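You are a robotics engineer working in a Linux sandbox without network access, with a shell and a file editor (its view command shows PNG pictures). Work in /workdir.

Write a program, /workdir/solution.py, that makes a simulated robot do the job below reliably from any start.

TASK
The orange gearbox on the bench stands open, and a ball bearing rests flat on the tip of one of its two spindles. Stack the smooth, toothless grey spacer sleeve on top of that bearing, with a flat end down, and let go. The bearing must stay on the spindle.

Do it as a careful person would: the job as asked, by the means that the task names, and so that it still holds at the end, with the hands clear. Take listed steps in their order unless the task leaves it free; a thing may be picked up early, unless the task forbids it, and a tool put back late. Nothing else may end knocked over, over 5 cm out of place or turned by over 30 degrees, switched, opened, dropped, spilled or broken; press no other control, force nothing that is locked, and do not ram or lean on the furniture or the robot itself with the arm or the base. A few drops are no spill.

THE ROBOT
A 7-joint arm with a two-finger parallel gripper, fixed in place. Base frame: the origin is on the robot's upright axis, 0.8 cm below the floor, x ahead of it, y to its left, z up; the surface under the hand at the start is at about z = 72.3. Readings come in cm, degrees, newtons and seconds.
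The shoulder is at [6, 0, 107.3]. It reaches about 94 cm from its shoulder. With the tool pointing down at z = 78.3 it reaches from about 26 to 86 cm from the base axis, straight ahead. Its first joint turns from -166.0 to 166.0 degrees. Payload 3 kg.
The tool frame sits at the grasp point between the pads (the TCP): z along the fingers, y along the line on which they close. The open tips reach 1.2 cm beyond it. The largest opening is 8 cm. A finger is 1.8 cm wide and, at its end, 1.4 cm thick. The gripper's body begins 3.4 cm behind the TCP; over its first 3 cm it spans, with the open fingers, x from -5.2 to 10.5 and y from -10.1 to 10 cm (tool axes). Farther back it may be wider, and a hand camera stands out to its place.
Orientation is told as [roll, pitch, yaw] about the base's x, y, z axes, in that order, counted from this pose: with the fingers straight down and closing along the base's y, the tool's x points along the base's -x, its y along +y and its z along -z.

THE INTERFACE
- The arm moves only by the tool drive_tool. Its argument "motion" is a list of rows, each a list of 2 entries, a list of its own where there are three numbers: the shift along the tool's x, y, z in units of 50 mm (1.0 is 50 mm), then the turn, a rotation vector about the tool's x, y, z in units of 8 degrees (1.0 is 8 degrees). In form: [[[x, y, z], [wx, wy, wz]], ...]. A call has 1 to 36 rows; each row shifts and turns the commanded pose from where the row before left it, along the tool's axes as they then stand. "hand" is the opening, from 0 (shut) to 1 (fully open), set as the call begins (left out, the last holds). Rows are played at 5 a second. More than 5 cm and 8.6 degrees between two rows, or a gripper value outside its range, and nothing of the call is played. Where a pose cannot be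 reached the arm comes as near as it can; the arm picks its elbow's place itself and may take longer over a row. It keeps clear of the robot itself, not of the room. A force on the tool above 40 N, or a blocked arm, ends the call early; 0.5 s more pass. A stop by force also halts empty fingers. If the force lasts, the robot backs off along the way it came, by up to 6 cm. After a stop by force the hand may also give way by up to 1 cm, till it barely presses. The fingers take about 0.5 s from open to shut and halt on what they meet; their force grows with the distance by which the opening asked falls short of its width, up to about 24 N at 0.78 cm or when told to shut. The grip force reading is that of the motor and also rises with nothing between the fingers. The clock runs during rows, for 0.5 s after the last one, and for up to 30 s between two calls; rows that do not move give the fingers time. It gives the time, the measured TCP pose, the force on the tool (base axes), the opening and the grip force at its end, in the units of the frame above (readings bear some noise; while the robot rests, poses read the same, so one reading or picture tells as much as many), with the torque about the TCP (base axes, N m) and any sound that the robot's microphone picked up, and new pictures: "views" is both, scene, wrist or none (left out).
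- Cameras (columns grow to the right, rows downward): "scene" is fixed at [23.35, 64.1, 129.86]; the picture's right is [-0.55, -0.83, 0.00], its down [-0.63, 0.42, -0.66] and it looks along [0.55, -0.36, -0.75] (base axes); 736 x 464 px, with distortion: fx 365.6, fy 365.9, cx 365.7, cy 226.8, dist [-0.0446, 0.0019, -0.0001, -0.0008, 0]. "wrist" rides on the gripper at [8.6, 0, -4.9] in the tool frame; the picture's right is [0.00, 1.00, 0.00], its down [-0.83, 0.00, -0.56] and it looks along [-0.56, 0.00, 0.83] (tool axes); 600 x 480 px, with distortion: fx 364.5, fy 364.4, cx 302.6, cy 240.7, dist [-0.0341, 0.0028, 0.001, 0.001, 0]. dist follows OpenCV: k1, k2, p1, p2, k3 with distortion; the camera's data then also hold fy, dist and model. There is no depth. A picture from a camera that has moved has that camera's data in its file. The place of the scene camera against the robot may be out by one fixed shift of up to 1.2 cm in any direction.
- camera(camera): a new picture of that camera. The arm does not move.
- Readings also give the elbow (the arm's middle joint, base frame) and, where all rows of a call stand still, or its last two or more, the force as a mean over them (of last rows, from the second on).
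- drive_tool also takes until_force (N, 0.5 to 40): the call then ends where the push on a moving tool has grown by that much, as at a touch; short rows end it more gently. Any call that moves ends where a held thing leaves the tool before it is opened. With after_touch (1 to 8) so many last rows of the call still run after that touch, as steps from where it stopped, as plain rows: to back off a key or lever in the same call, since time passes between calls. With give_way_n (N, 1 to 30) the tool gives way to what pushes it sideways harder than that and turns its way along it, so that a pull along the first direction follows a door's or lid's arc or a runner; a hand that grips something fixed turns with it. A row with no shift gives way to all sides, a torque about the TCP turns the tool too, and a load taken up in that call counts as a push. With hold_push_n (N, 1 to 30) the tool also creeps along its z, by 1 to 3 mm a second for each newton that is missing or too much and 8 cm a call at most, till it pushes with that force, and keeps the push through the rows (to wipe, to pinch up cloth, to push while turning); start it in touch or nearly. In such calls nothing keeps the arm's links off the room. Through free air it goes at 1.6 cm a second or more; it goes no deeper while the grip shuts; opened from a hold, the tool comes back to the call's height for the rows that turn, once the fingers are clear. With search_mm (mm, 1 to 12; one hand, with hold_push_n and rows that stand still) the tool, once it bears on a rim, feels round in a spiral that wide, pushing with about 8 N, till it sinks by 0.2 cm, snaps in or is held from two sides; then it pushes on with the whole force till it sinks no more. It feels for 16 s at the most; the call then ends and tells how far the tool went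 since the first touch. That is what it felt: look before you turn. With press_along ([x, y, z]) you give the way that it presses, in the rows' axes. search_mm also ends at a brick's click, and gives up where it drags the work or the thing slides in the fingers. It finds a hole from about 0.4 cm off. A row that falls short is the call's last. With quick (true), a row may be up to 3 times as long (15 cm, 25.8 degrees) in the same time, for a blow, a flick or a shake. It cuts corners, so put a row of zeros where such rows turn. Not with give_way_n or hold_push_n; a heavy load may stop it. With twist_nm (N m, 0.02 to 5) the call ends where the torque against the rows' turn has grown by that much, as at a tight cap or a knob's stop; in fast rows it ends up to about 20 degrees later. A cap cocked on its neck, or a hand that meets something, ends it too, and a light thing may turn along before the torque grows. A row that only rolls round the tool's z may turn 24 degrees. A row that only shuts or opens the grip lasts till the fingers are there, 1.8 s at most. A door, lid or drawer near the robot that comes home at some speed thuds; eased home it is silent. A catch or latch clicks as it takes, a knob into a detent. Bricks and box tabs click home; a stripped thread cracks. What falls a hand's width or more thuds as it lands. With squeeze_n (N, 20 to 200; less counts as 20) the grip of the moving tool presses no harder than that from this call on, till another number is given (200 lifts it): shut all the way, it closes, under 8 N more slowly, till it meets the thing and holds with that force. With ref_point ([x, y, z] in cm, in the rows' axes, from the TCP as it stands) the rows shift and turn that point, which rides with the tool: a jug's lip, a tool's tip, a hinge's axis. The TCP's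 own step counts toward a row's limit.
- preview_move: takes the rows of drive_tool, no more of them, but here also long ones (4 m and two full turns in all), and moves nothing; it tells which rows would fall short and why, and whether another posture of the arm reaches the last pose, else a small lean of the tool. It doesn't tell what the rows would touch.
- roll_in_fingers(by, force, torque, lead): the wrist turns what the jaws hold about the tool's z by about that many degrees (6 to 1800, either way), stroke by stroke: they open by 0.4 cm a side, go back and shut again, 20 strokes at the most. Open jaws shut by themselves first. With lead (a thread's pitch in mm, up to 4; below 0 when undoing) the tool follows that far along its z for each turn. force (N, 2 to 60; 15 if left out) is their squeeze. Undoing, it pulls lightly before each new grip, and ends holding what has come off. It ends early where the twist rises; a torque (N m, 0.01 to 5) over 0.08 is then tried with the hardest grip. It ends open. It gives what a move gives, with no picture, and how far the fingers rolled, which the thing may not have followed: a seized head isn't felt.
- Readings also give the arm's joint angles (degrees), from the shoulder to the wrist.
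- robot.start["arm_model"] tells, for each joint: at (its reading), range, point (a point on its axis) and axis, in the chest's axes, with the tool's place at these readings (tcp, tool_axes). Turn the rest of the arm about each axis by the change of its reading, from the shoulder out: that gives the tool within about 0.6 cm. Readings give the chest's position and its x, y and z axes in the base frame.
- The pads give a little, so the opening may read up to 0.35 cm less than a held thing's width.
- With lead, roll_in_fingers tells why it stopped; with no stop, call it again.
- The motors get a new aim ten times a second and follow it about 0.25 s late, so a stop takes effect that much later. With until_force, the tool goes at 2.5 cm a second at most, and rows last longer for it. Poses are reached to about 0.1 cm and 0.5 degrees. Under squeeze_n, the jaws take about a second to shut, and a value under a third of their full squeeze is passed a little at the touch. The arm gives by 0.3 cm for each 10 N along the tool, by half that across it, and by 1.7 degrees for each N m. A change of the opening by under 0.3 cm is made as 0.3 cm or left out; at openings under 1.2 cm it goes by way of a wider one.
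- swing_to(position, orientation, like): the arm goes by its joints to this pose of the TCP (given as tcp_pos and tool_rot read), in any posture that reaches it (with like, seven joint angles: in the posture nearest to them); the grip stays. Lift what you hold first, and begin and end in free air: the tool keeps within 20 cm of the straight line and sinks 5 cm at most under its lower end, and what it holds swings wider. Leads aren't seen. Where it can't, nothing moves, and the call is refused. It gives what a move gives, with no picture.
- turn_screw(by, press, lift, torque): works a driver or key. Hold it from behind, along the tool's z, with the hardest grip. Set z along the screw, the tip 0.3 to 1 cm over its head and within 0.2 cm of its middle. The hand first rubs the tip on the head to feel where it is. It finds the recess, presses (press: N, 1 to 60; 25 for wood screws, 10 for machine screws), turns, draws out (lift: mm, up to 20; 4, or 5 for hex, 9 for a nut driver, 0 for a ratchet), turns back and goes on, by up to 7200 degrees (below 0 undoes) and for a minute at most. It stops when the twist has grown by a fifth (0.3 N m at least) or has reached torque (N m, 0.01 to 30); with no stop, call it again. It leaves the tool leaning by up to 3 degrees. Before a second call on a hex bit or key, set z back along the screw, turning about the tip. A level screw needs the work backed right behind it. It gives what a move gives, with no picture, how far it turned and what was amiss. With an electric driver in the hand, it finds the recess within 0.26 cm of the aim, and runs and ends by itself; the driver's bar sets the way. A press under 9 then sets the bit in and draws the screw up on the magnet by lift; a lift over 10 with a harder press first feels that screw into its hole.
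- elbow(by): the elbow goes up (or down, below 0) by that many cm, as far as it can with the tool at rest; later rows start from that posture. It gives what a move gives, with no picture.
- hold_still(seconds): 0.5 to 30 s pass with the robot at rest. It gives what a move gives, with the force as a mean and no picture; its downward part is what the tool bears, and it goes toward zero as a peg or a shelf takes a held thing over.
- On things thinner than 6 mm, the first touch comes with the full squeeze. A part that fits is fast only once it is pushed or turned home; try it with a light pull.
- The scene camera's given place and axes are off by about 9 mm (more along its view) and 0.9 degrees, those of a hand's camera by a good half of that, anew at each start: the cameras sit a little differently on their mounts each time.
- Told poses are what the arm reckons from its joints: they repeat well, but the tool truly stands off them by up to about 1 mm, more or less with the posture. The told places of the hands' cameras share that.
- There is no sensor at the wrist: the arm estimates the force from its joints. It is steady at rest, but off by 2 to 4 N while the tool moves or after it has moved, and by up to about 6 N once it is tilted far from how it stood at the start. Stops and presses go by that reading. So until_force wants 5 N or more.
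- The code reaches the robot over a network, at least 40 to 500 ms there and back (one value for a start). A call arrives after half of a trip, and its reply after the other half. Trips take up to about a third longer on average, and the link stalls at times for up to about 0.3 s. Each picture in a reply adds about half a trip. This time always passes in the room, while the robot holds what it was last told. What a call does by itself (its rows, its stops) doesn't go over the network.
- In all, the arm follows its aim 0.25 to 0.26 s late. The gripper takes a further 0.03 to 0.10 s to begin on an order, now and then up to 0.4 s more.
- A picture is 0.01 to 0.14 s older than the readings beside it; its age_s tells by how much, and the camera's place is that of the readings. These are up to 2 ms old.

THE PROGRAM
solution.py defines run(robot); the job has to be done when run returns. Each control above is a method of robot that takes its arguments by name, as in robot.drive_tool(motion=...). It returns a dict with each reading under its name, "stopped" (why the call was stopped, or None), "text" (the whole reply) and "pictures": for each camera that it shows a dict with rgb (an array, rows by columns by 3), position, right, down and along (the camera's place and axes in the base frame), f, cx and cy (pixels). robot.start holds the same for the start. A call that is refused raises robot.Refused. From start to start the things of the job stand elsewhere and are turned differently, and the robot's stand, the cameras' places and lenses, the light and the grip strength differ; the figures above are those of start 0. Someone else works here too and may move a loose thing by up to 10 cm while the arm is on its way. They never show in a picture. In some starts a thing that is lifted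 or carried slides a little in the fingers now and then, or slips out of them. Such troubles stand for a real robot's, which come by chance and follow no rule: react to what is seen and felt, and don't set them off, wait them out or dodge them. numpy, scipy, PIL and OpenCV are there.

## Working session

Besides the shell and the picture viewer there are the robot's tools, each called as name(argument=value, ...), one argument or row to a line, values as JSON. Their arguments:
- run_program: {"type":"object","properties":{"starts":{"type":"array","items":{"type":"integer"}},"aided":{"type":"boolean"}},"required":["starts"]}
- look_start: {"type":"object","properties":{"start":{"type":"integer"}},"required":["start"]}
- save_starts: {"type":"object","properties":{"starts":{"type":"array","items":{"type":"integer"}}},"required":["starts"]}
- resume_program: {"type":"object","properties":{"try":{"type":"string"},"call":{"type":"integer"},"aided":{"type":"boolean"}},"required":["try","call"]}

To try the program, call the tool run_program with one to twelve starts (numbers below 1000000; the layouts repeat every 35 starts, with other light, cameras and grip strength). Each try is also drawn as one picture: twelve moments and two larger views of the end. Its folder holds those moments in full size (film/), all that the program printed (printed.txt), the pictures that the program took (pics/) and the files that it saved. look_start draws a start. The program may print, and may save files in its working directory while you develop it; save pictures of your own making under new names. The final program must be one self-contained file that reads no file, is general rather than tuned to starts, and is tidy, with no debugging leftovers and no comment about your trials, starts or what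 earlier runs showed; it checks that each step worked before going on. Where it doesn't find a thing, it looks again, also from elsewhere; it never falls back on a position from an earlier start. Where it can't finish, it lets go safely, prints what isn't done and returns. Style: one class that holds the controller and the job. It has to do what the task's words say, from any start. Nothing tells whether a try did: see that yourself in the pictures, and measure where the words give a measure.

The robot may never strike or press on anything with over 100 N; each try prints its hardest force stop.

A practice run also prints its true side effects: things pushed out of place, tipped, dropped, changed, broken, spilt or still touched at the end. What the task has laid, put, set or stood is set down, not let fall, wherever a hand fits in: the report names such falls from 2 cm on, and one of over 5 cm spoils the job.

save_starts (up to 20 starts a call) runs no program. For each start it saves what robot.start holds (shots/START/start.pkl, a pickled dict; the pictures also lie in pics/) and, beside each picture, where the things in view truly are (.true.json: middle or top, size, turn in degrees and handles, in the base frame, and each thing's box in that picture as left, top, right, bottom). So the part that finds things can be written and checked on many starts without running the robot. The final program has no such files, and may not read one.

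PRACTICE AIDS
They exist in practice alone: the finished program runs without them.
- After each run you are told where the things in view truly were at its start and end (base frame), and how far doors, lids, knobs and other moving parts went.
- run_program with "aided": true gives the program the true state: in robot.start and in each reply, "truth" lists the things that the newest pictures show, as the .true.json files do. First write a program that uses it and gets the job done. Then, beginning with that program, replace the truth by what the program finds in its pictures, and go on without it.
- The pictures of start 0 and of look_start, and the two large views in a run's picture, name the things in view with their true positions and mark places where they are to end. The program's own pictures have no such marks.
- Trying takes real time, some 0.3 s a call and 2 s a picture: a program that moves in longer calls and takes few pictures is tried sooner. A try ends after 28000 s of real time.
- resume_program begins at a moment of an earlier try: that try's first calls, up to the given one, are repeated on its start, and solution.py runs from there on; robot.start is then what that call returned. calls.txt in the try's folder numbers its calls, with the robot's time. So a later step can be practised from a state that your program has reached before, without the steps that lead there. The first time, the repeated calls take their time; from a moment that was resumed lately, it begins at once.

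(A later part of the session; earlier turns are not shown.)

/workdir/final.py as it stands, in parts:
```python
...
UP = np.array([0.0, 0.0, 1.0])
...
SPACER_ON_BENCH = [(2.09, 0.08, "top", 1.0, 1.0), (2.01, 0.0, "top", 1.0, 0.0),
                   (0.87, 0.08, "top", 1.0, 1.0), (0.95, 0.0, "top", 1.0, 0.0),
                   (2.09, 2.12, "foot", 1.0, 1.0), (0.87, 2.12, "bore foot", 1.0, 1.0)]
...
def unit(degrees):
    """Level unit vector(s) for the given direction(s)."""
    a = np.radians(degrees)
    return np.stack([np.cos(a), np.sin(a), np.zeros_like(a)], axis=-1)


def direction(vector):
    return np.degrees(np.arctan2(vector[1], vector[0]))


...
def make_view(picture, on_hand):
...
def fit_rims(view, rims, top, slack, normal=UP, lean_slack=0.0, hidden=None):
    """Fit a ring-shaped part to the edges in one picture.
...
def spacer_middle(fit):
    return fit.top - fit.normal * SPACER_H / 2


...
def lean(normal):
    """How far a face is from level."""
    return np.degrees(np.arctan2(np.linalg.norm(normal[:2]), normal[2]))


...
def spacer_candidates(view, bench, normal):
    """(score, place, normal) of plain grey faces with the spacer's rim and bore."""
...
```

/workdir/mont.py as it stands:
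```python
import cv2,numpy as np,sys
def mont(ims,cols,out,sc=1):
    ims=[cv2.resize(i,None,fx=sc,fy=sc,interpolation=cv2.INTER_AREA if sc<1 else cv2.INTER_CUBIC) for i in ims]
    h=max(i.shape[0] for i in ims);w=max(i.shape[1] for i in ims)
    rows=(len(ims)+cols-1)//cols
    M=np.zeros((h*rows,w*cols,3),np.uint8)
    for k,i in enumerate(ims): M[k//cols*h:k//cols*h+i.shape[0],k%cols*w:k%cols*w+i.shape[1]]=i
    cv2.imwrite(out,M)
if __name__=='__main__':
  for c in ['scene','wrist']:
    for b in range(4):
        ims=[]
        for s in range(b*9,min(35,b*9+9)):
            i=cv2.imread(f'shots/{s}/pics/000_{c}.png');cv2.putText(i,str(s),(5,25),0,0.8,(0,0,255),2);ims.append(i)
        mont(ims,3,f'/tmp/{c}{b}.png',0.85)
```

run_program(
  starts=[100,101,102,103,104,105,106,107,108,109,110,111],
  aided=false,
)

```text
start 100: the program ran to its end; ended at 211 s after 68 calls; force stops 0; side effects: none; picture: runs/027_start100/film.png
truly, at the start (base frame, cm): twenty-two millimetre bearing spacer middle [35.2, 47.7, 72.7], turned 71.0 degrees; ball bearing middle [81.8, 45.8, 78.4], turned -180.0 degrees
truly, at the end (base frame, cm): twenty-two millimetre bearing spacer middle [81.8, 45.7, 80.2], turned 113.0 degrees; ball bearing middle [81.8, 45.8, 78.4], turned -180.0 degrees; click wrench setting dial middle [88.2, 64.4, 93.2], turned to 0.0 degrees (shut 0.0, open 120.0); reducer pinion middle [59.5, 43.4, 72.9], turned -180.0 degrees; parts tray middle [59.5, 43.4, 72.8], turned -90.0 degrees; click wrench middle [87.1, 66.2, 94.9], turned to -0.0 degrees (shut 0.0, open 32.0); new spur gear middle [57.7, 25.4, 72.6], turned -180.0 degrees; reducer cover middle [100.8, 47.7, 73.3], turned -90.0 degrees; twenty-four-tooth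 timing pulley middle [58.7, 15.4, 72.6], turned -180.0 degrees; thumb screw middle [102.7, 63.4, 72.8], turned 177.0 degrees; sockets drawer middle [46.5, 43.9, 60.0], slid to 0.0 (shut 0.0, open 33.6); wiping cloth middle [100.1, 24.4, 71.6], its own corners [[93.8, 32.8, 71.6], [91.8, 18.9, 71.6], [106.0, 16.1, 71.6], [108.2, 30.6, 71.8]], 100% lying open
truly, parts that move: click wrench setting dial turns from 0 (shut) to 120 (open) degrees: 0 at the start, 0 to 0 on the way, 0 at the end; click wrench turns from 0 (shut) to 32 (open) degrees: -0 at the start, -0 to -0 on the way, -0 at the end; belt pluck button slides from 0 (shut) to 4 (open) mm: -0 at the start, -0 to -0 on the way, -0 at the end; sockets drawer slides from 0 (shut) to 336 (open) mm: 0 at the start, 0 to 0 on the way, 0 at the end; tension carriage slides from -4 (shut) to 4 (open) mm: 0 at the start, 0 to 0 on the way, 0 at the end; fingers drawer slides from 0 (shut) to 336 (open) mm: 0 at the start, 0 to 0 on the way, 0 at the end
The spacer has slipped out of the fingers; trying again.
The spacer has slipped out of the fingers; trying again.
The spacer has slipped out of the fingers; trying again.
The spacer does not sit true on the bearing; trying again.
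Done: the spacer stands on the bearing, and the hand is clear.

start 101: the program ran to its end; ended at 149 s after 45 calls; force stops 0; side effects: none; picture: runs/027_start101/film.png
truly, at the start (base frame, cm): twenty-two millimetre bearing spacer middle [41.5, 13.1, 73.1], turned 83.0 degrees; ball bearing middle [79.9, 35.4, 78.8], turned 174.0 degrees; shaft coupling middle [48.2, -0.7, 74.0], turned 174.0 degrees; twenty-four-tooth timing pulley middle [49.1, 8.2, 73.0], turned 174.0 degrees; new spur gear middle [49.2, 18.3, 73.0], turned 174.0 degrees; gripper finger middle [53.0, -14.3, 73.7], turned -94.0 degrees; gripper finger middle [58.3, -14.8, 73.7], turned -96.0 degrees; belt pluck button middle [74.3, -4.4, 74.2], slid to -0.0 (shut 0.0, open 0.4); tension carriage middle [79.9, -13.4, 75.3], slid to 0.0 (shut -0.4, open 0.4); encoder battery middle [53.1, -27.9, 74.5], turned -89.0 degrees; belt tension screw wheel middle [79.5, -23.6, 78.2], turned to 0.0 degrees (shut -1260.0, open 1260.0)
truly, at the end (base frame, cm): twenty-two millimetre bearing spacer middle [79.9, 35.5, 80.6], turned 52.0 degrees; ball bearing middle [79.9, 35.4, 78.8], turned 174.0 degrees; click wrench setting dial middle [88.2, 53.2, 93.6], turned to 0.0 degrees (shut 0.0, open 120.0); click wrench middle [87.4, 55.2, 95.4], turned to -0.0 degrees (shut 0.0, open 32.0); reducer pinion middle [53.0, 36.0, 73.3], turned 174.0 degrees; parts tray middle [53.0, 36.0, 73.2], turned -96.0 degrees; new spur gear middle [49.2, 18.3, 73.0], turned 174.0 degrees; reducer cover middle [99.0, 35.3, 73.7], turned -96.0 degrees; twenty-four-tooth timing pulley middle [49.1, 8.2, 73.0], turned 174.0 degrees; thumb screw middle [102.6, 50.7, 73.2], turned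 170.0 degrees; wiping cloth middle [95.7, 12.2, 72.1], its own corners [[90.3, 21.2, 72.1], [86.9, 7.6, 72.0], [100.7, 3.3, 72.1], [104.4, 17.4, 72.3]], 100% lying open
truly, parts that move: belt pluck button slides from 0 (shut) to 4 (open) mm: -0 at the start, -0 to -0 on the way, -0 at the end; tension carriage slides from -4 (shut) to 4 (open) mm: 0 at the start, 0 to 0 on the way, 0 at the end; belt tension screw wheel turns from -1260 (shut) to 1260 (open) degrees: 0 at the start, 0 to 0 on the way, 0 at the end; click wrench setting dial turns from 0 (shut) to 120 (open) degrees: 0 at the start, 0 to 0 on the way, 0 at the end; click wrench turns from 0 (shut) to 32 (open) degrees: -0 at the start, -0 to -0 on the way, -0 at the end
The spacer is no longer where it was; trying again.
The spacer has slipped out of the fingers; trying again.
Done: the spacer stands on the bearing, and the hand is clear.

start 102: the program ran to its end; ended at 143 s after 49 calls; force stops 0; side effects: none; picture: runs/027_start102/film.png
truly, at the start (base frame, cm): twenty-two millimetre bearing spacer middle [32.0, 40.2, 72.2], turned 37.0 degrees; ball bearing middle [71.5, 35.9, 77.9], turned -179.0 degrees; reducer pinion middle [52.3, 48.4, 72.4], turned -179.0 degrees; parts tray middle [52.3, 48.4, 72.3], turned -89.0 degrees; new spur gear middle [50.6, 30.4, 72.1], turned -179.0 degrees
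truly, at the end (base frame, cm): twenty-two millimetre bearing spacer middle [71.5, 35.9, 79.7], turned 106.0 degrees; ball bearing middle [71.5, 35.9, 77.9], turned -179.0 degrees; new spur gear middle [50.6, 30.4, 72.1], turned -179.0 degrees; reducer pinion middle [52.3, 48.4, 72.4], turned -179.0 degrees; parts tray middle [52.3, 48.4, 72.3], turned -89.0 degrees; twenty-four-tooth timing pulley middle [51.8, 20.4, 72.1], turned -179.0 degrees; shaft coupling middle [51.9, 11.4, 73.1], turned -179.0 degrees; reducer cover middle [90.5, 38.0, 72.8], turned -89.0 degrees; sockets drawer middle [36.2, 33.6, 59.5], slid to 0.0 (shut 0.0, open 33.6); wiping cloth middle [90.0, 14.6, 71.2], its own corners [[83.6, 23.0, 71.2], [81.8, 9.0, 71.1], [96.0, 6.4, 71.2], [98.0, 20.9, 71.4]], 100% lying open
truly, parts that move: belt pluck button slides from 0 (shut) to 4 (open) mm: -0 at the start, -0 to -0 on the way, -0 at the end; click wrench turns from 0 (shut) to 32 (open) degrees: -0 at the start, -0 to -0 on the way, -0 at the end; sockets drawer slides from 0 (shut) to 336 (open) mm: 0 at the start, 0 to 0 on the way, 0 at the end; fingers drawer slides from 0 (shut) to 336 (open) mm: 0 at the start, 0 to 0 on the way, 0 at the end
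The spacer has slipped out of the fingers; trying again.
The spacer has slipped out of the fingers; trying again.
Done: the spacer stands on the bearing, and the hand is clear.

start 103: the program ran to its end; ended at 84 s after 23 calls; force stops 0; side effects: none; picture: runs/027_start103/film.png
truly, at the start (base frame, cm): twenty-two millimetre bearing spacer middle [44.8, 13.0, 72.2], turned -14.0 degrees; ball bearing middle [79.0, 35.5, 77.9], turned 176.0 degrees; shaft coupling middle [62.4, -2.7, 73.1], turned 176.0 degrees; twenty-four-tooth timing pulley middle [63.0, 6.3, 72.1], turned 176.0 degrees; gripper finger middle [54.1, -15.2, 72.9], turned -92.0 degrees; gripper finger middle [59.4, -15.5, 72.9], turned -94.0 degrees; new spur gear middle [62.7, 16.3, 72.1], turned 176.0 degrees; belt pluck button middle [74.9, -4.5, 73.3], slid to -0.0 (shut 0.0, open 0.4); encoder battery middle [54.6, -28.9, 73.6], turned -87.0 degrees; encoder battery middle [54.3, -34.2, 73.6], turned -105.0 degrees; tension carriage middle [80.9, -13.3, 74.4], slid to 0.0 (shut -0.4, open 0.4)
truly, at the end (base frame, cm): twenty-two millimetre bearing spacer middle [79.1, 35.5, 79.7], turned 92.0 degrees; ball bearing middle [79.0, 35.5, 77.9], turned 176.0 degrees; reducer pinion middle [65.8, 34.1, 72.4], turned 176.0 degrees; parts tray middle [65.8, 34.1, 72.4], turned -94.0 degrees; new spur gear middle [62.7, 16.3, 72.1], turned 176.0 degrees; twenty-four-tooth timing pulley middle [63.0, 6.3, 72.1], turned 176.0 degrees; reducer cover middle [98.1, 36.0, 72.9], turned -94.0 degrees; wiping cloth middle [95.7, 12.8, 71.2], its own corners [[90.0, 21.6, 71.2], [87.1, 7.9, 71.1], [101.0, 4.1, 71.2], [104.3, 18.4, 71.4]], 100% lying open;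 shaft coupling middle [62.4, -2.7, 73.1], turned 176.0 degrees; belt pluck button middle [74.9, -4.5, 73.3], slid to -0.0 (shut 0.0, open 0.4); sockets drawer middle [43.7, 36.2, 59.5], slid to 0.0 (shut 0.0, open 33.6)
truly, parts that move: belt pluck button slides from 0 (shut) to 4 (open) mm: -0 at the start, -0 to -0 on the way, -0 at the end; tension carriage slides from -4 (shut) to 4 (open) mm: 0 at the start, 0 to 0 on the way, 0 at the end; click wrench turns from 0 (shut) to 32 (open) degrees: -0 at the start, -0 to -0 on the way, -0 at the end; sockets drawer slides from 0 (shut) to 336 (open) mm: 0 at the start, 0 to 0 on the way, 0 at the end; fingers drawer slides from 0 (shut) to 336 (open) mm: 0 at the start, 0 to 0 on the way, 0 at the end; screws drawer slides from 0 (shut) to 336 (open) mm: 0 at the start, 0 to 0 on the way, 0 at the end; flanges drawer slides from 0 (shut) to 336 (open) mm: 0 at the start, 0 to 0 on the way, 0 at the end
Done: the spacer stands on the bearing, and the hand is clear.

start 104: the program ran to its end; ended at 81 s after 24 calls; force stops 0; side effects: none; picture: runs/027_start104/film.png
truly, at the start (base frame, cm): twenty-two millimetre bearing spacer middle [26.0, 26.7, 73.0], turned 35.0 degrees; ball bearing middle [67.6, 45.4, 78.7], turned -176.0 degrees; new spur gear middle [47.1, 37.8, 72.9], turned -176.0 degrees; reducer pinion middle [47.7, 55.9, 73.2], turned -176.0 degrees; parts tray middle [47.7, 55.9, 73.1], turned -86.0 degrees; twenty-four-tooth timing pulley middle [48.8, 27.9, 72.9], turned -176.0 degrees; shaft coupling middle [49.5, 19.0, 73.9], turned -176.0 degrees
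truly, at the end (base frame, cm): twenty-two millimetre bearing spacer middle [67.6, 45.4, 80.5], turned -174.0 degrees; ball bearing middle [67.6, 45.4, 78.7], turned -176.0 degrees; new spur gear middle [47.1, 37.8, 72.9], turned -176.0 degrees; click wrench setting dial middle [72.6, 64.4, 93.5], turned to 0.0 degrees (shut 0.0, open 120.0); reducer pinion middle [47.7, 55.9, 73.2], turned -176.0 degrees; click wrench middle [71.5, 66.2, 95.3], turned to -0.0 degrees (shut 0.0, open 32.0); parts tray middle [47.7, 55.9, 73.1], turned -86.0 degrees; twenty-four-tooth timing pulley middle [48.8, 27.9, 72.9], turned -176.0 degrees; shaft coupling middle [49.5, 19.0, 73.9], turned -176.0 degrees; reducer cover middle [86.4, 48.6, 73.6], turned -86.0 degrees; thumb screw middle [87.2, 64.4, 73.1], turned -180.0 degrees; wiping cloth middle [87.3, 25.3, 72.0], its own corners [[80.4, 33.3, 72.0], [79.4, 19.2, 71.9], [93.8, 17.4, 72.0], [94.9, 32.0, 72.2]], 100% lying open
truly, parts that move: belt pluck button slides from 0 (shut) to 4 (open) mm: -0 at the start, -0 to -0 on the way, -0 at the end; click wrench setting dial turns from 0 (shut) to 120 (open) degrees: 0 at the start, 0 to 0 on the way, 0 at the end; click wrench turns from 0 (shut) to 32 (open) degrees: -0 at the start, -0 to -0 on the way, -0 at the end
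Done: the spacer stands on the bearing, and the hand is clear.

start 105: the program ran to its end; ended at 97 s after 32 calls; force stops 0; side effects: none; picture: runs/027_start105/film.png
truly, at the start (base frame, cm): twenty-two millimetre bearing spacer middle [39.5, 49.9, 72.2], turned -179.0 degrees; ball bearing middle [78.3, 32.0, 77.9], turned -177.0 degrees; new spur gear middle [57.4, 29.9, 72.1], turned -177.0 degrees; twenty-four-tooth timing pulley middle [58.9, 20.0, 72.1], turned -177.0 degrees; shaft coupling middle [59.3, 11.0, 73.1], turned -177.0 degrees; sockets drawer middle [43.1, 28.7, 59.5], slid to 0.0 (shut 0.0, open 33.6); reducer pinion middle [58.5, 48.0, 72.4], turned -177.0 degrees; parts tray middle [58.5, 48.0, 72.3], turned -87.0 degrees
truly, at the end (base frame, cm): twenty-two millimetre bearing spacer middle [78.4, 32.0, 79.7], turned -79.0 degrees; ball bearing middle [78.3, 32.0, 77.9], turned -177.0 degrees; click wrench setting dial middle [83.9, 50.9, 92.7], turned to 0.0 degrees (shut 0.0, open 120.0); click wrench middle [82.8, 52.7, 94.5], turned to -0.0 degrees (shut 0.0, open 32.0); new spur gear middle [57.4, 29.9, 72.1], turned -177.0 degrees; reducer pinion middle [58.5, 48.0, 72.4], turned -177.0 degrees; twenty-four-tooth timing pulley middle [58.9, 20.0, 72.1], turned -177.0 degrees; parts tray middle [58.5, 48.0, 72.3], turned -87.0 degrees; shaft coupling middle [59.3, 11.0, 73.1], turned -177.0 degrees; reducer cover middle [97.2, 34.7, 72.8], turned -87.0 degrees; thumb screw middle [98.5, 50.4, 72.3], turned 179.0 degrees; sockets drawer middle [43.1, 28.7, 59.5], slid to 0.0 (shut 0.0, open 33.6); wiping cloth middle [97.5, 11.4, 71.2], its own corners [[90.8, 19.5, 71.2], [89.4, 5.5, 71.1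], [103.7, 3.3, 71.2], [105.3, 17.9, 71.4]], 100% lying open; thumb screw middle [98.7, 58.0, 72.3], turned -174.0 degrees
truly, parts that move: sockets drawer slides from 0 (shut) to 336 (open) mm: 0 at the start, 0 to 0 on the way, 0 at the end; click wrench setting dial turns from 0 (shut) to 120 (open) degrees: 0 at the start, 0 to 0 on the way, 0 at the end; click wrench turns from 0 (shut) to 32 (open) degrees: -0 at the start, -0 to -0 on the way, -0 at the end; belt pluck button slides from 0 (shut) to 4 (open) mm: -0 at the start, -0 to -0 on the way, -0 at the end; fingers drawer slides from 0 (shut) to 336 (open) mm: 0 at the start, 0 to 0 on the way, 0 at the end
The spacer is no longer where it was; trying again.
Done: the spacer stands on the bearing, and the hand is clear.

start 106: the program ran to its end; ended at 113 s after 31 calls; force stops 0; side effects: none; picture: runs/027_start106/film.png
truly, at the start (base frame, cm): twenty-two millimetre bearing spacer middle [31.6, 51.5, 71.7], turned 29.0 degrees; ball bearing middle [77.1, 36.5, 77.4], turned 175.0 degrees; reducer pinion middle [39.6, 37.7, 71.9], turned 175.0 degrees; parts tray middle [39.6, 37.7, 71.9], turned -95.0 degrees
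truly, at the end (base frame, cm): twenty-two millimetre bearing spacer middle [77.0, 36.6, 79.2], turned 139.0 degrees; ball bearing middle [77.1, 36.5, 77.4], turned 175.0 degrees; click wrench setting dial middle [85.2, 54.4, 92.2], turned to 0.0 degrees (shut 0.0, open 120.0); click wrench middle [84.4, 56.4, 94.0], turned to -0.0 degrees (shut 0.0, open 32.0); reducer pinion middle [39.6, 37.7, 71.9], turned 175.0 degrees; parts tray middle [39.6, 37.7, 71.9], turned -95.0 degrees; reducer cover middle [96.2, 36.6, 72.4], turned -95.0 degrees; new spur gear middle [35.9, 20.0, 71.6], turned 175.0 degrees; sockets drawer middle [41.8, 38.1, 59.0], slid to 0.0 (shut 0.0, open 33.6); thumb screw middle [99.6, 52.0, 71.8], turned 171.0 degrees; wiping cloth middle [93.2, 13.4, 70.7], its own corners [[87.7, 22.4, 70.7], [84.4, 8.8, 70.6], [98.3, 4.6, 70.7], [101.9, 18.8, 70.9]], 100% lying open
truly, parts that move: click wrench setting dial turns from 0 (shut) to 120 (open) degrees: 0 at the start, 0 to 0 on the way, 0 at the end; click wrench turns from 0 (shut) to 32 (open) degrees: -0 at the start, -0 to -0 on the way, -0 at the end; belt pluck button slides from 0 (shut) to 4 (open) mm: -0 at the start, -0 to -0 on the way, -0 at the end; sockets drawer slides from 0 (shut) to 336 (open) mm: 0 at the start, 0 to 0 on the way, 0 at the end
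The spacer is no longer where it was; trying again.
Done: the spacer stands on the bearing, and the hand is clear.

start 107: the program ran to its end; ended at 79 s after 23 calls; force stops 0; side effects: none; picture: runs/027_start107/film.png
truly, at the start (base frame, cm): twenty-two millimetre bearing spacer middle [39.8, 23.1, 73.3], turned -100.0 degrees; ball bearing middle [74.0, 52.0, 79.0], turned -175.0 degrees; gripper finger middle [56.9, -1.8, 73.9], turned -84.0 degrees; encoder battery middle [59.5, -15.2, 74.7], turned -78.0 degrees; gripper finger middle [62.2, -1.3, 73.9], turned -85.0 degrees; shaft coupling middle [52.7, 10.9, 74.2], turned -175.0 degrees; encoder battery middle [60.0, -20.6, 74.7], turned -97.0 degrees; encoder battery middle [60.5, -26.2, 74.7], turned -66.0 degrees; twenty-four-tooth timing pulley middle [52.0, 19.8, 73.2], turned -175.0 degrees; battery tester test button middle [74.6, -25.9, 77.5], slid to -0.0 (shut 0.0, open 0.4); screws drawer middle [43.7, -9.0, 60.6], slid to 0.0 (shut 0.0, open 33.6); belt pluck button middle [75.9, 11.8, 74.4], slid to -0.0 (shut 0.0, open 0.4); belt tension screw wheel middle [84.6, -6.1, 78.4], turned to 0.0 degrees (shut -1260.0, open 1260.0); tension carriage middle [83.1, 4.1, 75.5], slid to 0.0 (shut -0.4, open 0.4); workpiece middle [61.7, -38.0, 73.4], turned -78.0 degrees; battery tester lid middle [89.1, -20.2, 87.7], turned to 100.0 degrees (shut 0.0, open 100.0)
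truly, at the end (base frame, cm): twenty-two millimetre bearing spacer middle [74.0, 52.0, 80.8], turned 3.0 degrees; ball bearing middle [74.0, 52.0, 79.0], turned -175.0 degrees; click wrench setting dial middle [78.9, 71.1, 93.8], turned to 0.0 degrees (shut 0.0, open 120.0); reducer pinion middle [50.6, 47.8, 73.5], turned -175.0 degrees; click wrench middle [77.8, 72.8, 95.5], turned to -0.0 degrees (shut 0.0, open 32.0); parts tray middle [50.6, 47.8, 73.4], turned -85.0 degrees; new spur gear middle [50.1, 29.7, 73.2], turned -175.0 degrees; reducer cover middle [92.8, 55.4, 73.9], turned -85.0 degrees; twenty-four-tooth timing pulley middle [52.0, 19.8, 73.2], turned -175.0 degrees; thumb screw middle [93.5, 71.2, 73.4], turned -179.0 degrees; wiping cloth middle [93.9, 32.1, 72.3], its own corners [[86.9, 40.0, 72.3], [86.1, 25.9, 72.2], [100.5, 24.3, 72.3], [101.5, 38.9, 72.4]], 100% lying open
truly, parts that move: battery tester test button slides from 0 (shut) to 4 (open) mm: -0 at the start, -0 to -0 on the way, -0 at the end; screws drawer slides from 0 (shut) to 336 (open) mm: 0 at the start, 0 to 0 on the way, 0 at the end; belt pluck button slides from 0 (shut) to 4 (open) mm: -0 at the start, -0 to -0 on the way, -0 at the end; belt tension screw wheel turns from -1260 (shut) to 1260 (open) degrees: 0 at the start, 0 to 0 on the way, 0 at the end; tension carriage slides from -4 (shut) to 4 (open) mm: 0 at the start, 0 to 0 on the way, 0 at the end; battery tester lid turns from 0 (shut) to 100 (open) degrees: 100 at the start, 100 to 100 on the way, 100 at the end; click wrench setting dial turns from 0 (shut) to 120 (open) degrees: 0 at the start, 0 to 0 on the way, 0 at the end; click wrench turns from 0 (shut) to 32 (open) degrees: -0 at the start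, -0 to -0 on the way, -0 at the end
Done: the spacer stands on the bearing, and the hand is clear.

start 108: the program ran to its end; ended at 424 s after 93 calls; force stops 0; side effects: spacer tipped; picture: runs/027_start108/film.png
truly, at the start (base frame, cm): twenty-two millimetre bearing spacer middle [40.3, 1.7, 73.0], turned -101.0 degrees; ball bearing middle [77.3, 29.7, 78.7], turned 178.0 degrees; new spur gear middle [55.6, 7.2, 72.9], turned 178.0 degrees; reducer pinion middle [58.1, 25.1, 73.2], turned 178.0 degrees; parts tray middle [58.1, 25.1, 73.2], turned -92.0 degrees; twenty-four-tooth timing pulley middle [56.3, -2.9, 72.9], turned 178.0 degrees; shaft coupling middle [56.0, -11.9, 73.9], turned 178.0 degrees
truly, at the end (base frame, cm): twenty-two millimetre bearing spacer middle [43.6, 14.5, 74.0], turned 170.0 degrees; ball bearing middle [77.3, 29.7, 78.7], turned 178.0 degrees
truly, parts that move: click wrench turns from 0 (shut) to 32 (open) degrees: -0 at the start, -0 to -0 on the way, -0 at the end; belt pluck button slides from 0 (shut) to 4 (open) mm: -0 at the start, -0 to -0 on the way, -0 at the end; sockets drawer slides from 0 (shut) to 336 (open) mm: 0 at the start, 0 to 0 on the way, 0 at the end; fingers drawer slides from 0 (shut) to 336 (open) mm: 0 at the start, 0 to 0 on the way, 0 at the end; screws drawer slides from 0 (shut) to 336 (open) mm: 0 at the start, 0 to 0 on the way, 0 at the end; flanges drawer slides from 0 (shut) to 336 (open) mm: 0 at the start, 0 to 0 on the way, 0 at the end; tension carriage slides from -4 (shut) to 4 (open) mm: 0 at the start, 0 to 0 on the way, 0 at the end
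The spacer has slipped out of the fingers; trying again.
The spacer is no longer where it was; trying again.
The spacer has to be set upright first; trying again.
The spacer has to be set upright first; trying again.
Not done: the spacer is not stacked on the bearing, because it was not found within reach.

start 109: the program ran to its end; ended at 283 s after 91 calls; force stops 0; side effects: none; picture: runs/027_start109/film.png
truly, at the start (base frame, cm): twenty-two millimetre bearing spacer middle [27.3, 30.8, 72.3], turned 3.0 degrees; ball bearing middle [71.7, 55.3, 78.0], turned -173.0 degrees; shaft coupling middle [57.3, 7.8, 73.2], turned -173.0 degrees; gripper finger middle [56.5, 0.8, 72.9], turned -81.0 degrees; twenty-four-tooth timing pulley middle [56.2, 16.7, 72.2], turned -173.0 degrees; gripper finger middle [61.8, 1.5, 72.9], turned -83.0 degrees; encoder battery middle [59.6, -12.5, 73.7], turned -76.0 degrees; new spur gear middle [54.0, 26.5, 72.2], turned -173.0 degrees; encoder battery middle [60.3, -17.8, 73.7], turned -95.0 degrees
truly, at the end (base frame, cm): twenty-two millimetre bearing spacer middle [71.7, 55.2, 79.8], turned -162.0 degrees; ball bearing middle [71.7, 55.3, 78.0], turned -173.0 degrees; reducer pinion middle [53.8, 44.6, 72.5], turned -173.0 degrees; parts tray middle [53.8, 44.6, 72.4], turned -83.0 degrees; new spur gear middle [54.0, 26.5, 72.2], turned -173.0 degrees; reducer cover middle [90.3, 59.3, 72.9], turned -83.0 degrees; wiping cloth middle [92.3, 36.0, 71.3], its own corners [[85.0, 43.7, 71.3], [84.7, 29.6, 71.2], [99.1, 28.5, 71.3], [99.6, 43.1, 71.5]], 100% lying open; sockets drawer middle [36.8, 49.4, 59.6], slid to 0.0 (shut 0.0, open 33.6); twenty-four-tooth timing pulley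 middle [56.2, 16.7, 72.2], turned -173.0 degrees
truly, parts that move: click wrench turns from 0 (shut) to 32 (open) degrees: -0 at the start, -0 to -0 on the way, -0 at the end; belt pluck button slides from 0 (shut) to 4 (open) mm: -0 at the start, -0 to -0 on the way, -0 at the end; sockets drawer slides from 0 (shut) to 336 (open) mm: 0 at the start, 0 to 0 on the way, 0 at the end; fingers drawer slides from 0 (shut) to 336 (open) mm: 0 at the start, 0 to 0 on the way, 0 at the end; screws drawer slides from 0 (shut) to 336 (open) mm: 0 at the start, 0 to 0 on the way, 0 at the end; flanges drawer slides from 0 (shut) to 336 (open) mm: 0 at the start, 0 to 0 on the way, 0 at the end
The spacer is no longer where it was; trying again.
The spacer has slipped out of the fingers; trying again.
The spacer has slipped out of the fingers; trying again.
The spacer has slipped out of the fingers; trying again.
The spacer has slipped out of the fingers; trying again.
The spacer has slipped out of the fingers; trying again.
Done: the spacer stands on the bearing, and the hand is clear.

start 110: the program ran to its end; ended at 75 s after 23 calls; force stops 0; side effects: none; picture: runs/027_start110/film.png
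truly, at the start (base frame, cm): twenty-two millimetre bearing spacer middle [36.9, 42.3, 73.3], turned 67.0 degrees; ball bearing middle [74.1, 21.4, 79.0], turned 174.0 degrees; reducer pinion middle [56.4, 33.7, 73.5], turned 174.0 degrees
truly, at the end (base frame, cm): twenty-two millimetre bearing spacer middle [74.1, 21.4, 80.8], turned 168.0 degrees; ball bearing middle [74.1, 21.4, 79.0], turned 174.0 degrees; reducer pinion middle [56.4, 33.7, 73.5], turned 174.0 degrees; new spur gear middle [52.4, 16.1, 73.2], turned 174.0 degrees; click wrench middle [81.9, 41.1, 95.5], turned to -0.0 degrees (shut 0.0, open 32.0); parts tray middle [56.4, 33.7, 73.4], turned -96.0 degrees; twenty-four-tooth timing pulley middle [52.3, 6.0, 73.2], turned 174.0 degrees; shaft coupling middle [51.2, -2.9, 74.2], turned 174.0 degrees; reducer cover middle [93.2, 21.1, 73.9], turned -96.0 degrees; sockets drawer middle [38.9, 23.9, 60.6], slid to 0.0 (shut 0.0, open 33.6); wiping cloth middle [89.7, -2.0, 72.2], its own corners [[84.4, 7.1, 72.2], [80.8, -6.5, 72.2], [94.6, -11.0, 72.2], [98.5, 3.2, 72.4]], 100% lying open
truly, parts that move: belt pluck button slides from 0 (shut) to 4 (open) mm: -0 at the start, -0 to -0 on the way, -0 at the end; click wrench turns from 0 (shut) to 32 (open) degrees: -0 at the start, -0 to -0 on the way, -0 at the end; sockets drawer slides from 0 (shut) to 336 (open) mm: 0 at the start, 0 to 0 on the way, 0 at the end
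Done: the spacer stands on the bearing, and the hand is clear.

start 111: the program ran to its end; ended at 79 s after 23 calls; force stops 0; side effects: none; picture: runs/027_start111/film.png
truly, at the start (base frame, cm): twenty-two millimetre bearing spacer middle [34.1, 18.2, 73.5], turned 113.0 degrees; ball bearing middle [69.8, 32.6, 79.2], turned -178.0 degrees; reducer pinion middle [51.2, 23.9, 73.7], turned -178.0 degrees; parts tray middle [51.2, 23.9, 73.7], turned -88.0 degrees; sockets drawer middle [34.6, 29.6, 60.8], slid to 0.0 (shut 0.0, open 33.6)
truly, at the end (base frame, cm): twenty-two millimetre bearing spacer middle [69.8, 32.6, 81.0], turned -133.0 degrees; ball bearing middle [69.8, 32.6, 79.2], turned -178.0 degrees; reducer pinion middle [51.2, 23.9, 73.7], turned -178.0 degrees; parts tray middle [51.2, 23.9, 73.7], turned -88.0 degrees; reducer cover middle [88.7, 35.2, 74.2], turned -88.0 degrees; new spur gear middle [49.9, 5.8, 73.4], turned -178.0 degrees; sockets drawer middle [34.6, 29.6, 60.8], slid to 0.0 (shut 0.0, open 33.6); wiping cloth middle [88.8, 11.8, 72.5], its own corners [[82.2, 20.0, 72.5], [80.7, 6.0, 72.4], [95.0, 3.7, 72.5], [96.7, 18.3, 72.7]], 100% lying open; twenty-four-tooth timing pulley middle [51.3, -4.1, 73.4], turned -178.0 degrees
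truly, parts that move: sockets drawer slides from 0 (shut) to 336 (open) mm: 0 at the start, 0 to 0 on the way, 0 at the end; belt pluck button slides from 0 (shut) to 4 (open) mm: -0 at the start, -0 to -0 on the way, -0 at the end; click wrench turns from 0 (shut) to 32 (open) degrees: -0 at the start, -0 to -0 on the way, -0 at the end; fingers drawer slides from 0 (shut) to 336 (open) mm: 0 at the start, 0 to 0 on the way, 0 at the end
Done: the spacer stands on the bearing, and the hand is clear.
```

View /workdir/runs/027_start108/film.png

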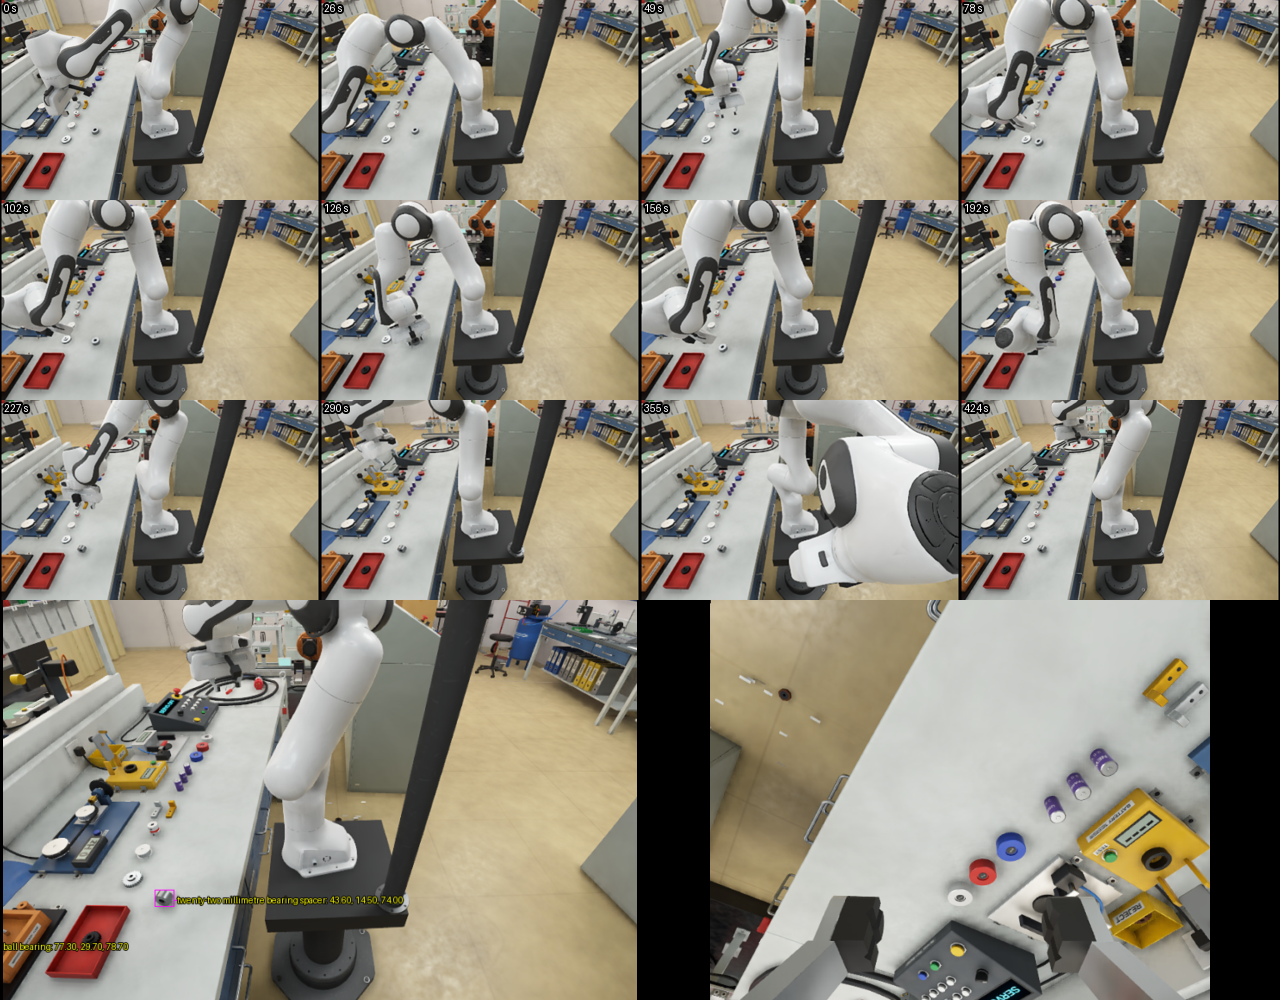

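```bash
cd /workdir && ls runs/027_start108 runs/027_start108/pics | head -150; cut -c1-220 runs/027_start108/calls.txt | head -100; cat pics.py
```

```text
runs/027_start108:
calls.txt
film
film.png
pics
printed.txt
solution.py

runs/027_start108/pics:
000_scene.json
000_scene.png
000_wrist.json
000_wrist.png
001_wrist.json
001_wrist.png
002_wrist.json
002_wrist.png
004_wrist.json
004_wrist.png
005_wrist.json
005_wrist.png
007_wrist.json
007_wrist.png
008_wrist.json
008_wrist.png
010_wrist.json
010_wrist.png
011_wrist.json
011_wrist.png
016_wrist.json
016_wrist.png
019_wrist.json
019_wrist.png
024_wrist.json
024_wrist.png
026_wrist.json
026_wrist.png
032_wrist.json
032_wrist.png
034_wrist.json
034_wrist.png
037_wrist.json
037_wrist.png
043_wrist.json
043_wrist.png
045_wrist.json
045_wrist.png
048_wrist.json
048_wrist.png
053_wrist.json
053_wrist.png
055_wrist.json
055_wrist.png
065_wrist.json
065_wrist.png
067_wrist.json
067_wrist.png
070_wrist.json
070_wrist.png
074_wrist.json
074_wrist.png
076_wrist.json
076_wrist.png
088_wrist.json
088_wrist.png
091_wrist.json
091_wrist.png
093_wrist.json
093_wrist.png
096_wrist.json
096_wrist.png
099_wrist.json
099_wrist.png
102_wrist.json
102_wrist.png
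105_wrist.json
105_wrist.png
107_wrist.json
107_wrist.png
111_wrist.json
111_wrist.png
113_wrist.json
113_wrist.png
116_wrist.json
116_wrist.png
118_wrist.json
118_wrist.png
122_wrist.json
122_wrist.png
124_wrist.json
124_wrist.png
1 3.0 s drive_tool
2 6.6 s drive_tool
3 10.9 s drive_tool
4 16.7 s drive_tool
5 21.2 s drive_tool
6 26.4 s drive_tool
7 29.9 s drive_tool
8 32.5 s drive_tool
9 40.9 s drive_tool
10 42.2 s drive_tool
11 43.9 s drive_tool
12 49.0 s drive_tool
13 54.4 s drive_tool
14 56.5 s drive_tool
15 61.2 s drive_tool
16 63.0 s drive_tool
17 65.2 s drive_tool
18 68.0 s drive_tool
19 70.3 s drive_tool
20 72.8 s drive_tool
21 78.0 s drive_tool
22 79.7 s drive_tool
23 82.2 s drive_tool
24 83.9 s drive_tool
25 88.0 s drive_tool
26 93.4 s drive_tool
27 95.4 s drive_tool
28 98.1 s drive_tool
29 101.8 s drive_tool
30 103.5 s drive_tool
31 107.1 s drive_tool
32 108.8 s drive_tool
33 113.7 s drive_tool
34 119.0 s drive_tool
35 121.2 s drive_tool
36 126.1 s drive_tool
37 127.8 s drive_tool
38 130.1 s drive_tool
39 137.8 s drive_tool
40 140.2 s drive_tool
41 145.5 s drive_tool
42 147.2 s drive_tool
43 149.1 s drive_tool
44 152.2 s drive_tool
45 156.3 s drive_tool
46 158.1 s drive_tool
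47 162.8 s drive_tool
48 168.1 s drive_tool
49 171.1 s drive_tool
50 176.6 s drive_tool
51 178.8 s drive_tool
52 183.7 s drive_tool
53 185.4 s drive_tool
54 187.6 s drive_tool
55 192.4 s drive_tool
56 195.6 s drive_tool
57 199.4 s drive_tool
58 201.0 s drive_tool
59 202.9 s drive_tool
60 206.1 s drive_tool
61 210.2 s drive_tool
62 215.0 s swing_to
63 218.7 s drive_tool
64 220.4 s drive_tool
65 226.8 s drive_tool
66 228.6 s drive_tool
67 237.4 s drive_tool
68 239.2 s drive_tool
69 247.7 s drive_tool
70 249.4 s drive_tool
71 259.8 s drive_tool
72 261.6 s drive_tool
73 274.2 s drive_tool
74 275.9 s drive_tool
75 290.3 s drive_tool
76 292.0 s drive_tool
77 304.7 s drive_tool
78 306.5 s drive_tool
79 323.6 s drive_tool
80 325.3 s drive_tool
81 338.3 s drive_tool
82 340.0 s drive_tool
83 355.2 s drive_tool
84 356.9 s drive_tool
85 370.1 s drive_tool
86 371.9 s drive_tool
87 391.0 s drive_tool
88 393.9 s drive_tool
89 395.6 s drive_tool
90 407.9 s drive_tool
91 409.7 s drive_tool
92 422.2 s drive_tool
93 423.8 s drive_tool
import sys,pickle
from final import *
from mont import mont
def pics(run,t0,t1,n=99,scale=1):
    L=pickle.load(open(f'runs/{run}/log.pkl','rb')); o=[]
    for k,l in enumerate(L):
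        if t0<=l['clock']<=t1 and 'wrist' in (l.get('pictures') or {}):
            im=np.ascontiguousarray(np.asarray(l['pictures']['wrist']['rgb'])[...,::-1]).astype(np.uint8); im=cv2.resize(im,None,fx=scale,fy=scale,interpolation=cv2.INTER_AREA); cv2.putText(im,f"{run} {k} {l['clock']}",(3,15),0,.5,(0,0,255),1); o.append(im)
    return o[:n]
if __name__=='__main__': mont(pics(sys.argv[1],float(sys.argv[2]),float(sys.argv[3]),int(sys.argv[4]),.8),3,'/tmp/a.png')
```

```bash
cd /workdir && cat mont.py; cat > m108.py <<'E'
import glob,cv2,sys
from mont import mont
fs=sorted(glob.glob(f'runs/{sys.argv[1]}/pics/*_wrist.png'))
fs=[f for f in fs if int(sys.argv[2])<=int(f.split('/')[-1][:3])<=int(sys.argv[3])]
o=[]
for f in fs:
    im=cv2.resize(cv2.imread(f),None,fx=.66,fy=.66,interpolation=cv2.INTER_AREA); cv2.putText(im,f.split('/')[-1][:3],(3,18),0,.7,(0,0,255),2); o.append(im)
mont(o,4,'/tmp/a.png')
E
python3 m108.py 027_start108 24 99; cat runs/027_start108/pics/088_wrist.json
```

```text
import cv2,numpy as np,sys
def mont(ims,cols,out,sc=1):
    ims=[cv2.resize(i,None,fx=sc,fy=sc,interpolation=cv2.INTER_AREA if sc<1 else cv2.INTER_CUBIC) for i in ims]
    h=max(i.shape[0] for i in ims);w=max(i.shape[1] for i in ims)
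    rows=(len(ims)+cols-1)//cols
    M=np.zeros((h*rows,w*cols,3),np.uint8)
    for k,i in enumerate(ims): M[k//cols*h:k//cols*h+i.shape[0],k%cols*w:k%cols*w+i.shape[1]]=i
    cv2.imwrite(out,M)
if __name__=='__main__':
  for c in ['scene','wrist']:
    for b in range(4):
        ims=[]
        for s in range(b*9,min(35,b*9+9)):
            i=cv2.imread(f'shots/{s}/pics/000_{c}.png');cv2.putText(i,str(s),(5,25),0,0.8,(0,0,255),2);ims.append(i)
        mont(ims,3,f'/tmp/{c}{b}.png',0.85)
{"position": [42.71, 12.97, 98.14], "right": [-0.8883, 0.4591, -0.003], "down": [0.4578, 0.8862, 0.0705], "along": [0.035, 0.0613, -0.9975], "f": 364.5, "cx": 302.6, "cy": 240.7, "fy": 364.4, "dist": [-0.0341, 0.0028, 0.001, 0.001, 0], "model": "radial", "age_s": 0.032}
```

View /tmp/a.png

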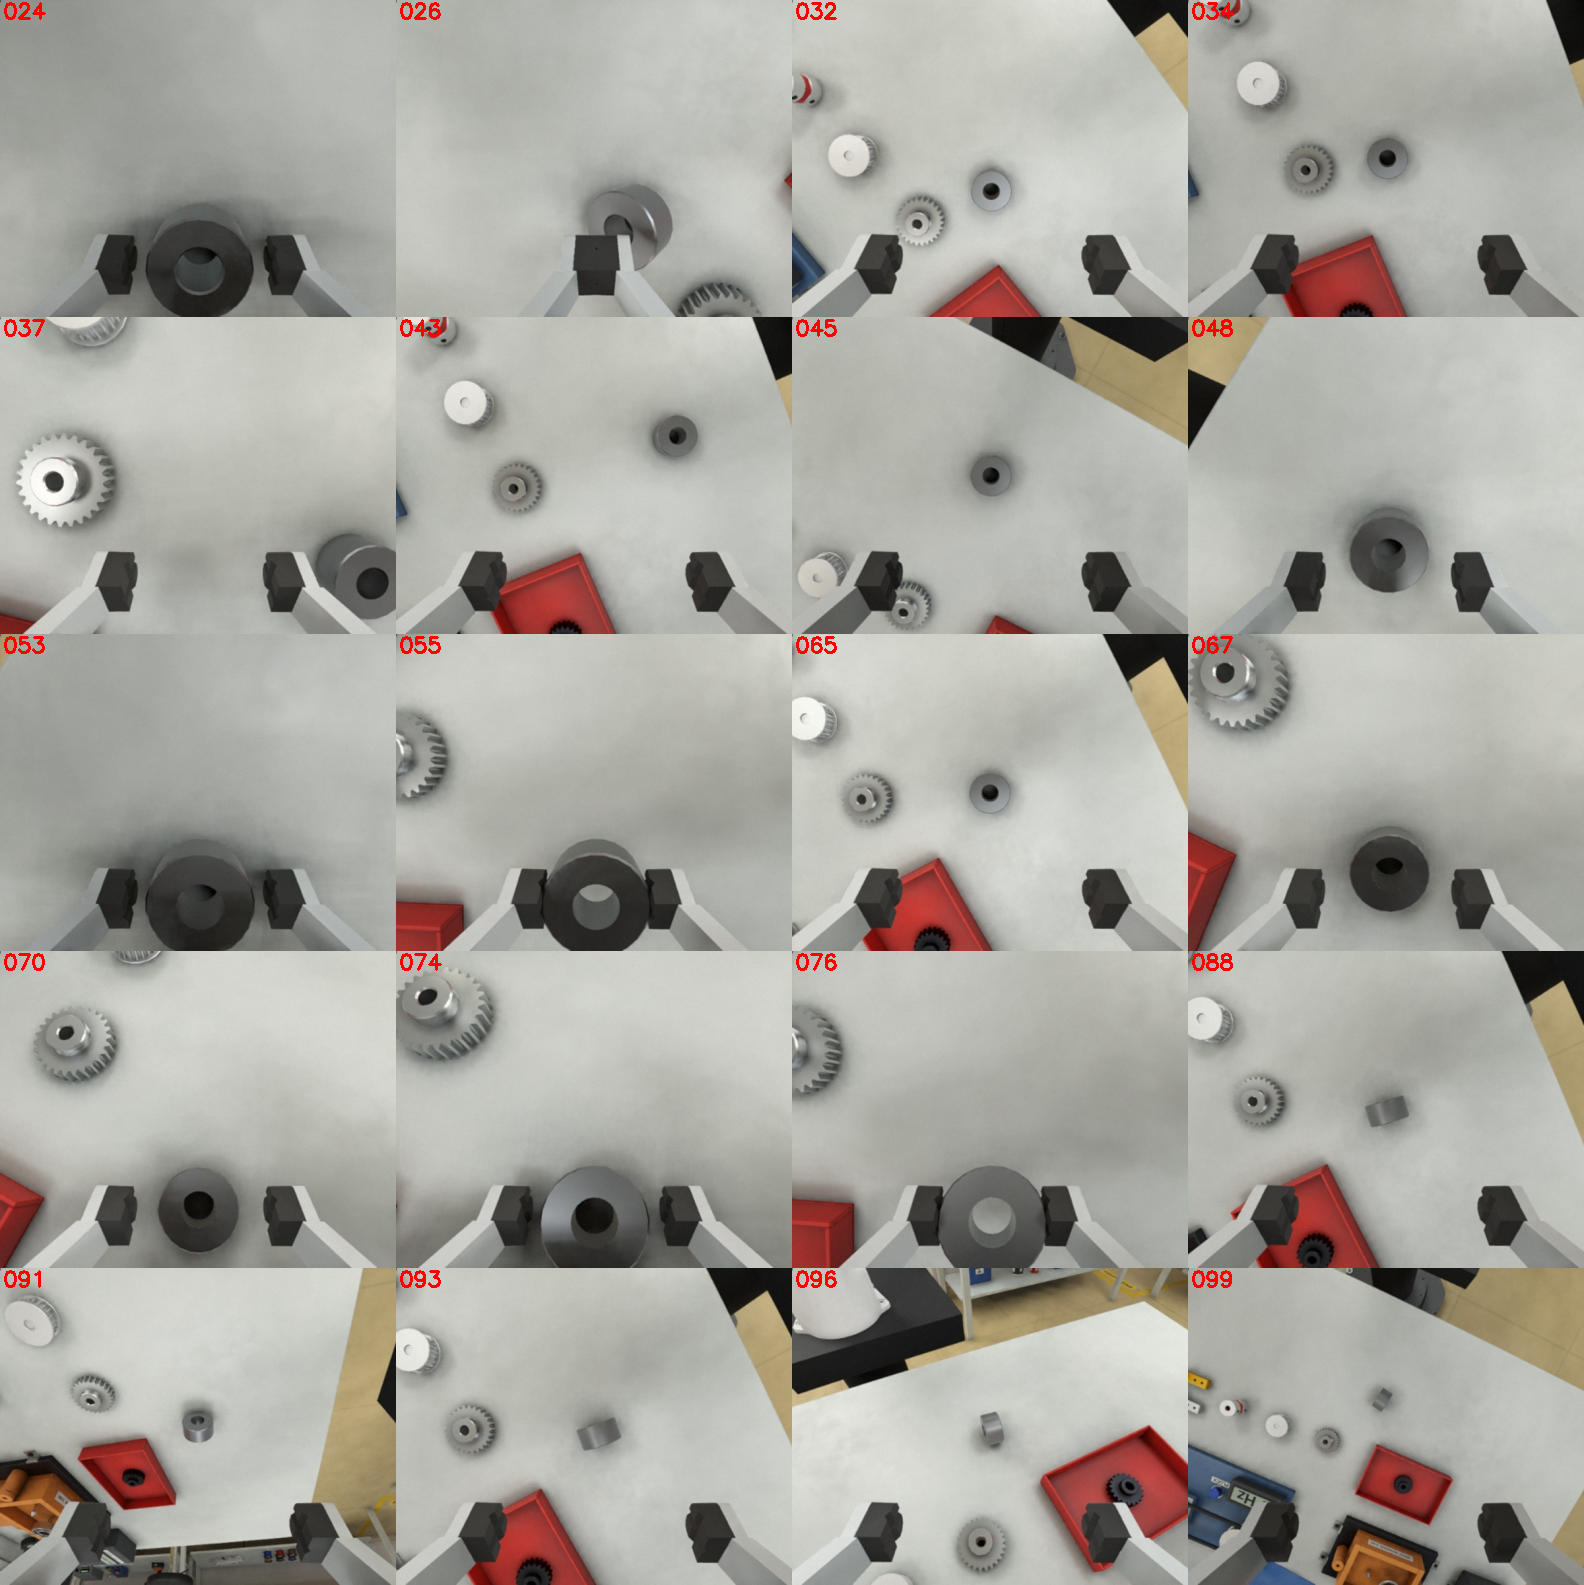

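```bash
cd /workdir && cat > d108.py <<'E'
import json,sys,time
from final import *
def load(run,n):
    p=json.load(open(f'runs/{run}/pics/{n:03d}_wrist.json')); p['rgb']=cv2.imread(f'runs/{run}/pics/{n:03d}_wrist.png')[...,::-1]
    return make_view(p,True)
if __name__=='__main__':
  for n in (88,91,93,96,99,102):
    view=load('027_start108',n); bench=71.9
    t=time.time()
    c=spacer_candidates(view,bench,UP)
    print(n,'flat',[(round(s,2),p.round(1)) for s,p,_ in c])
    for _,p,_ in c[:1]:
        f=fit_rims(view,SPACER_ON_BENCH,p,(0.3,0.5)); print('   flat fit',f.top.round(1),round(f.support,2))
    normals = [np.sin(tilt) * unit(toward) + np.cos(tilt) * UP
                   for tilt, count in zip(np.radians([22, 42, 62, 90]), (8, 12, 16, 24))
                   for toward in np.arange(count) * 360 / count]
    found = [candidate for normal in normals if -normal @ view.axes[:, 2] > 0.25
                 for candidate in spacer_candidates(view, bench, normal)]
    for s,p,nn in sorted(found,key=lambda q:-q[0])[:10]:
        f=fit_rims(view,SPACER_ON_BENCH,p,(0.3,0.5),nn,0.15); print('   ',round(s,2),p.round(1),round(lean(nn)),round(direction(nn)),'->',f.top.round(1),round(lean(f.normal)),round(direction(f.normal)),round(f.support,2), spacer_middle(f).round(1))
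    print(time.time()-t)
E
python3 d108.py; python3 - <<'E'
import cv2
a=cv2.imread('/workdir/runs/027_start108/pics/091_wrist.png')[190:290,250:350]
b=cv2.imread('/workdir/runs/027_start108/pics/096_wrist.png')[190:290,250:350]
import numpy as np
cv2.imwrite('/tmp/a.png',cv2.resize(np.hstack([a,b]),None,fx=6,fy=6,interpolation=cv2.INTER_CUBIC))
E
```

```text
88 flat []
2.689223051071167
91 flat [(np.float32(0.47), array([43.5, 13.4, 74.1]))]
   flat fit [43.6 13.9 73.7] 0.8
    0.52 [43.6 13.5 74. ] 90 -105 -> [43.6 13.5 73.8] 92 -101 0.91 [43.8 14.6 73.9]
    0.43 [43.6 13.4 74. ] 90 -90 -> [43.6 13.5 73.8] 92 -100 0.91 [43.8 14.6 73.9]
    0.29 [43.4 12.8 74.7] 22 135 -> [43.7 14.1 73.4] 8 113 0.92 [43.8 13.9 72.3]
5.085158824920654
93 flat []
2.7450742721557617
96 flat []
5.222174882888794
99 flat []
9.707765579223633
102 flat []
9.582557201385498
```

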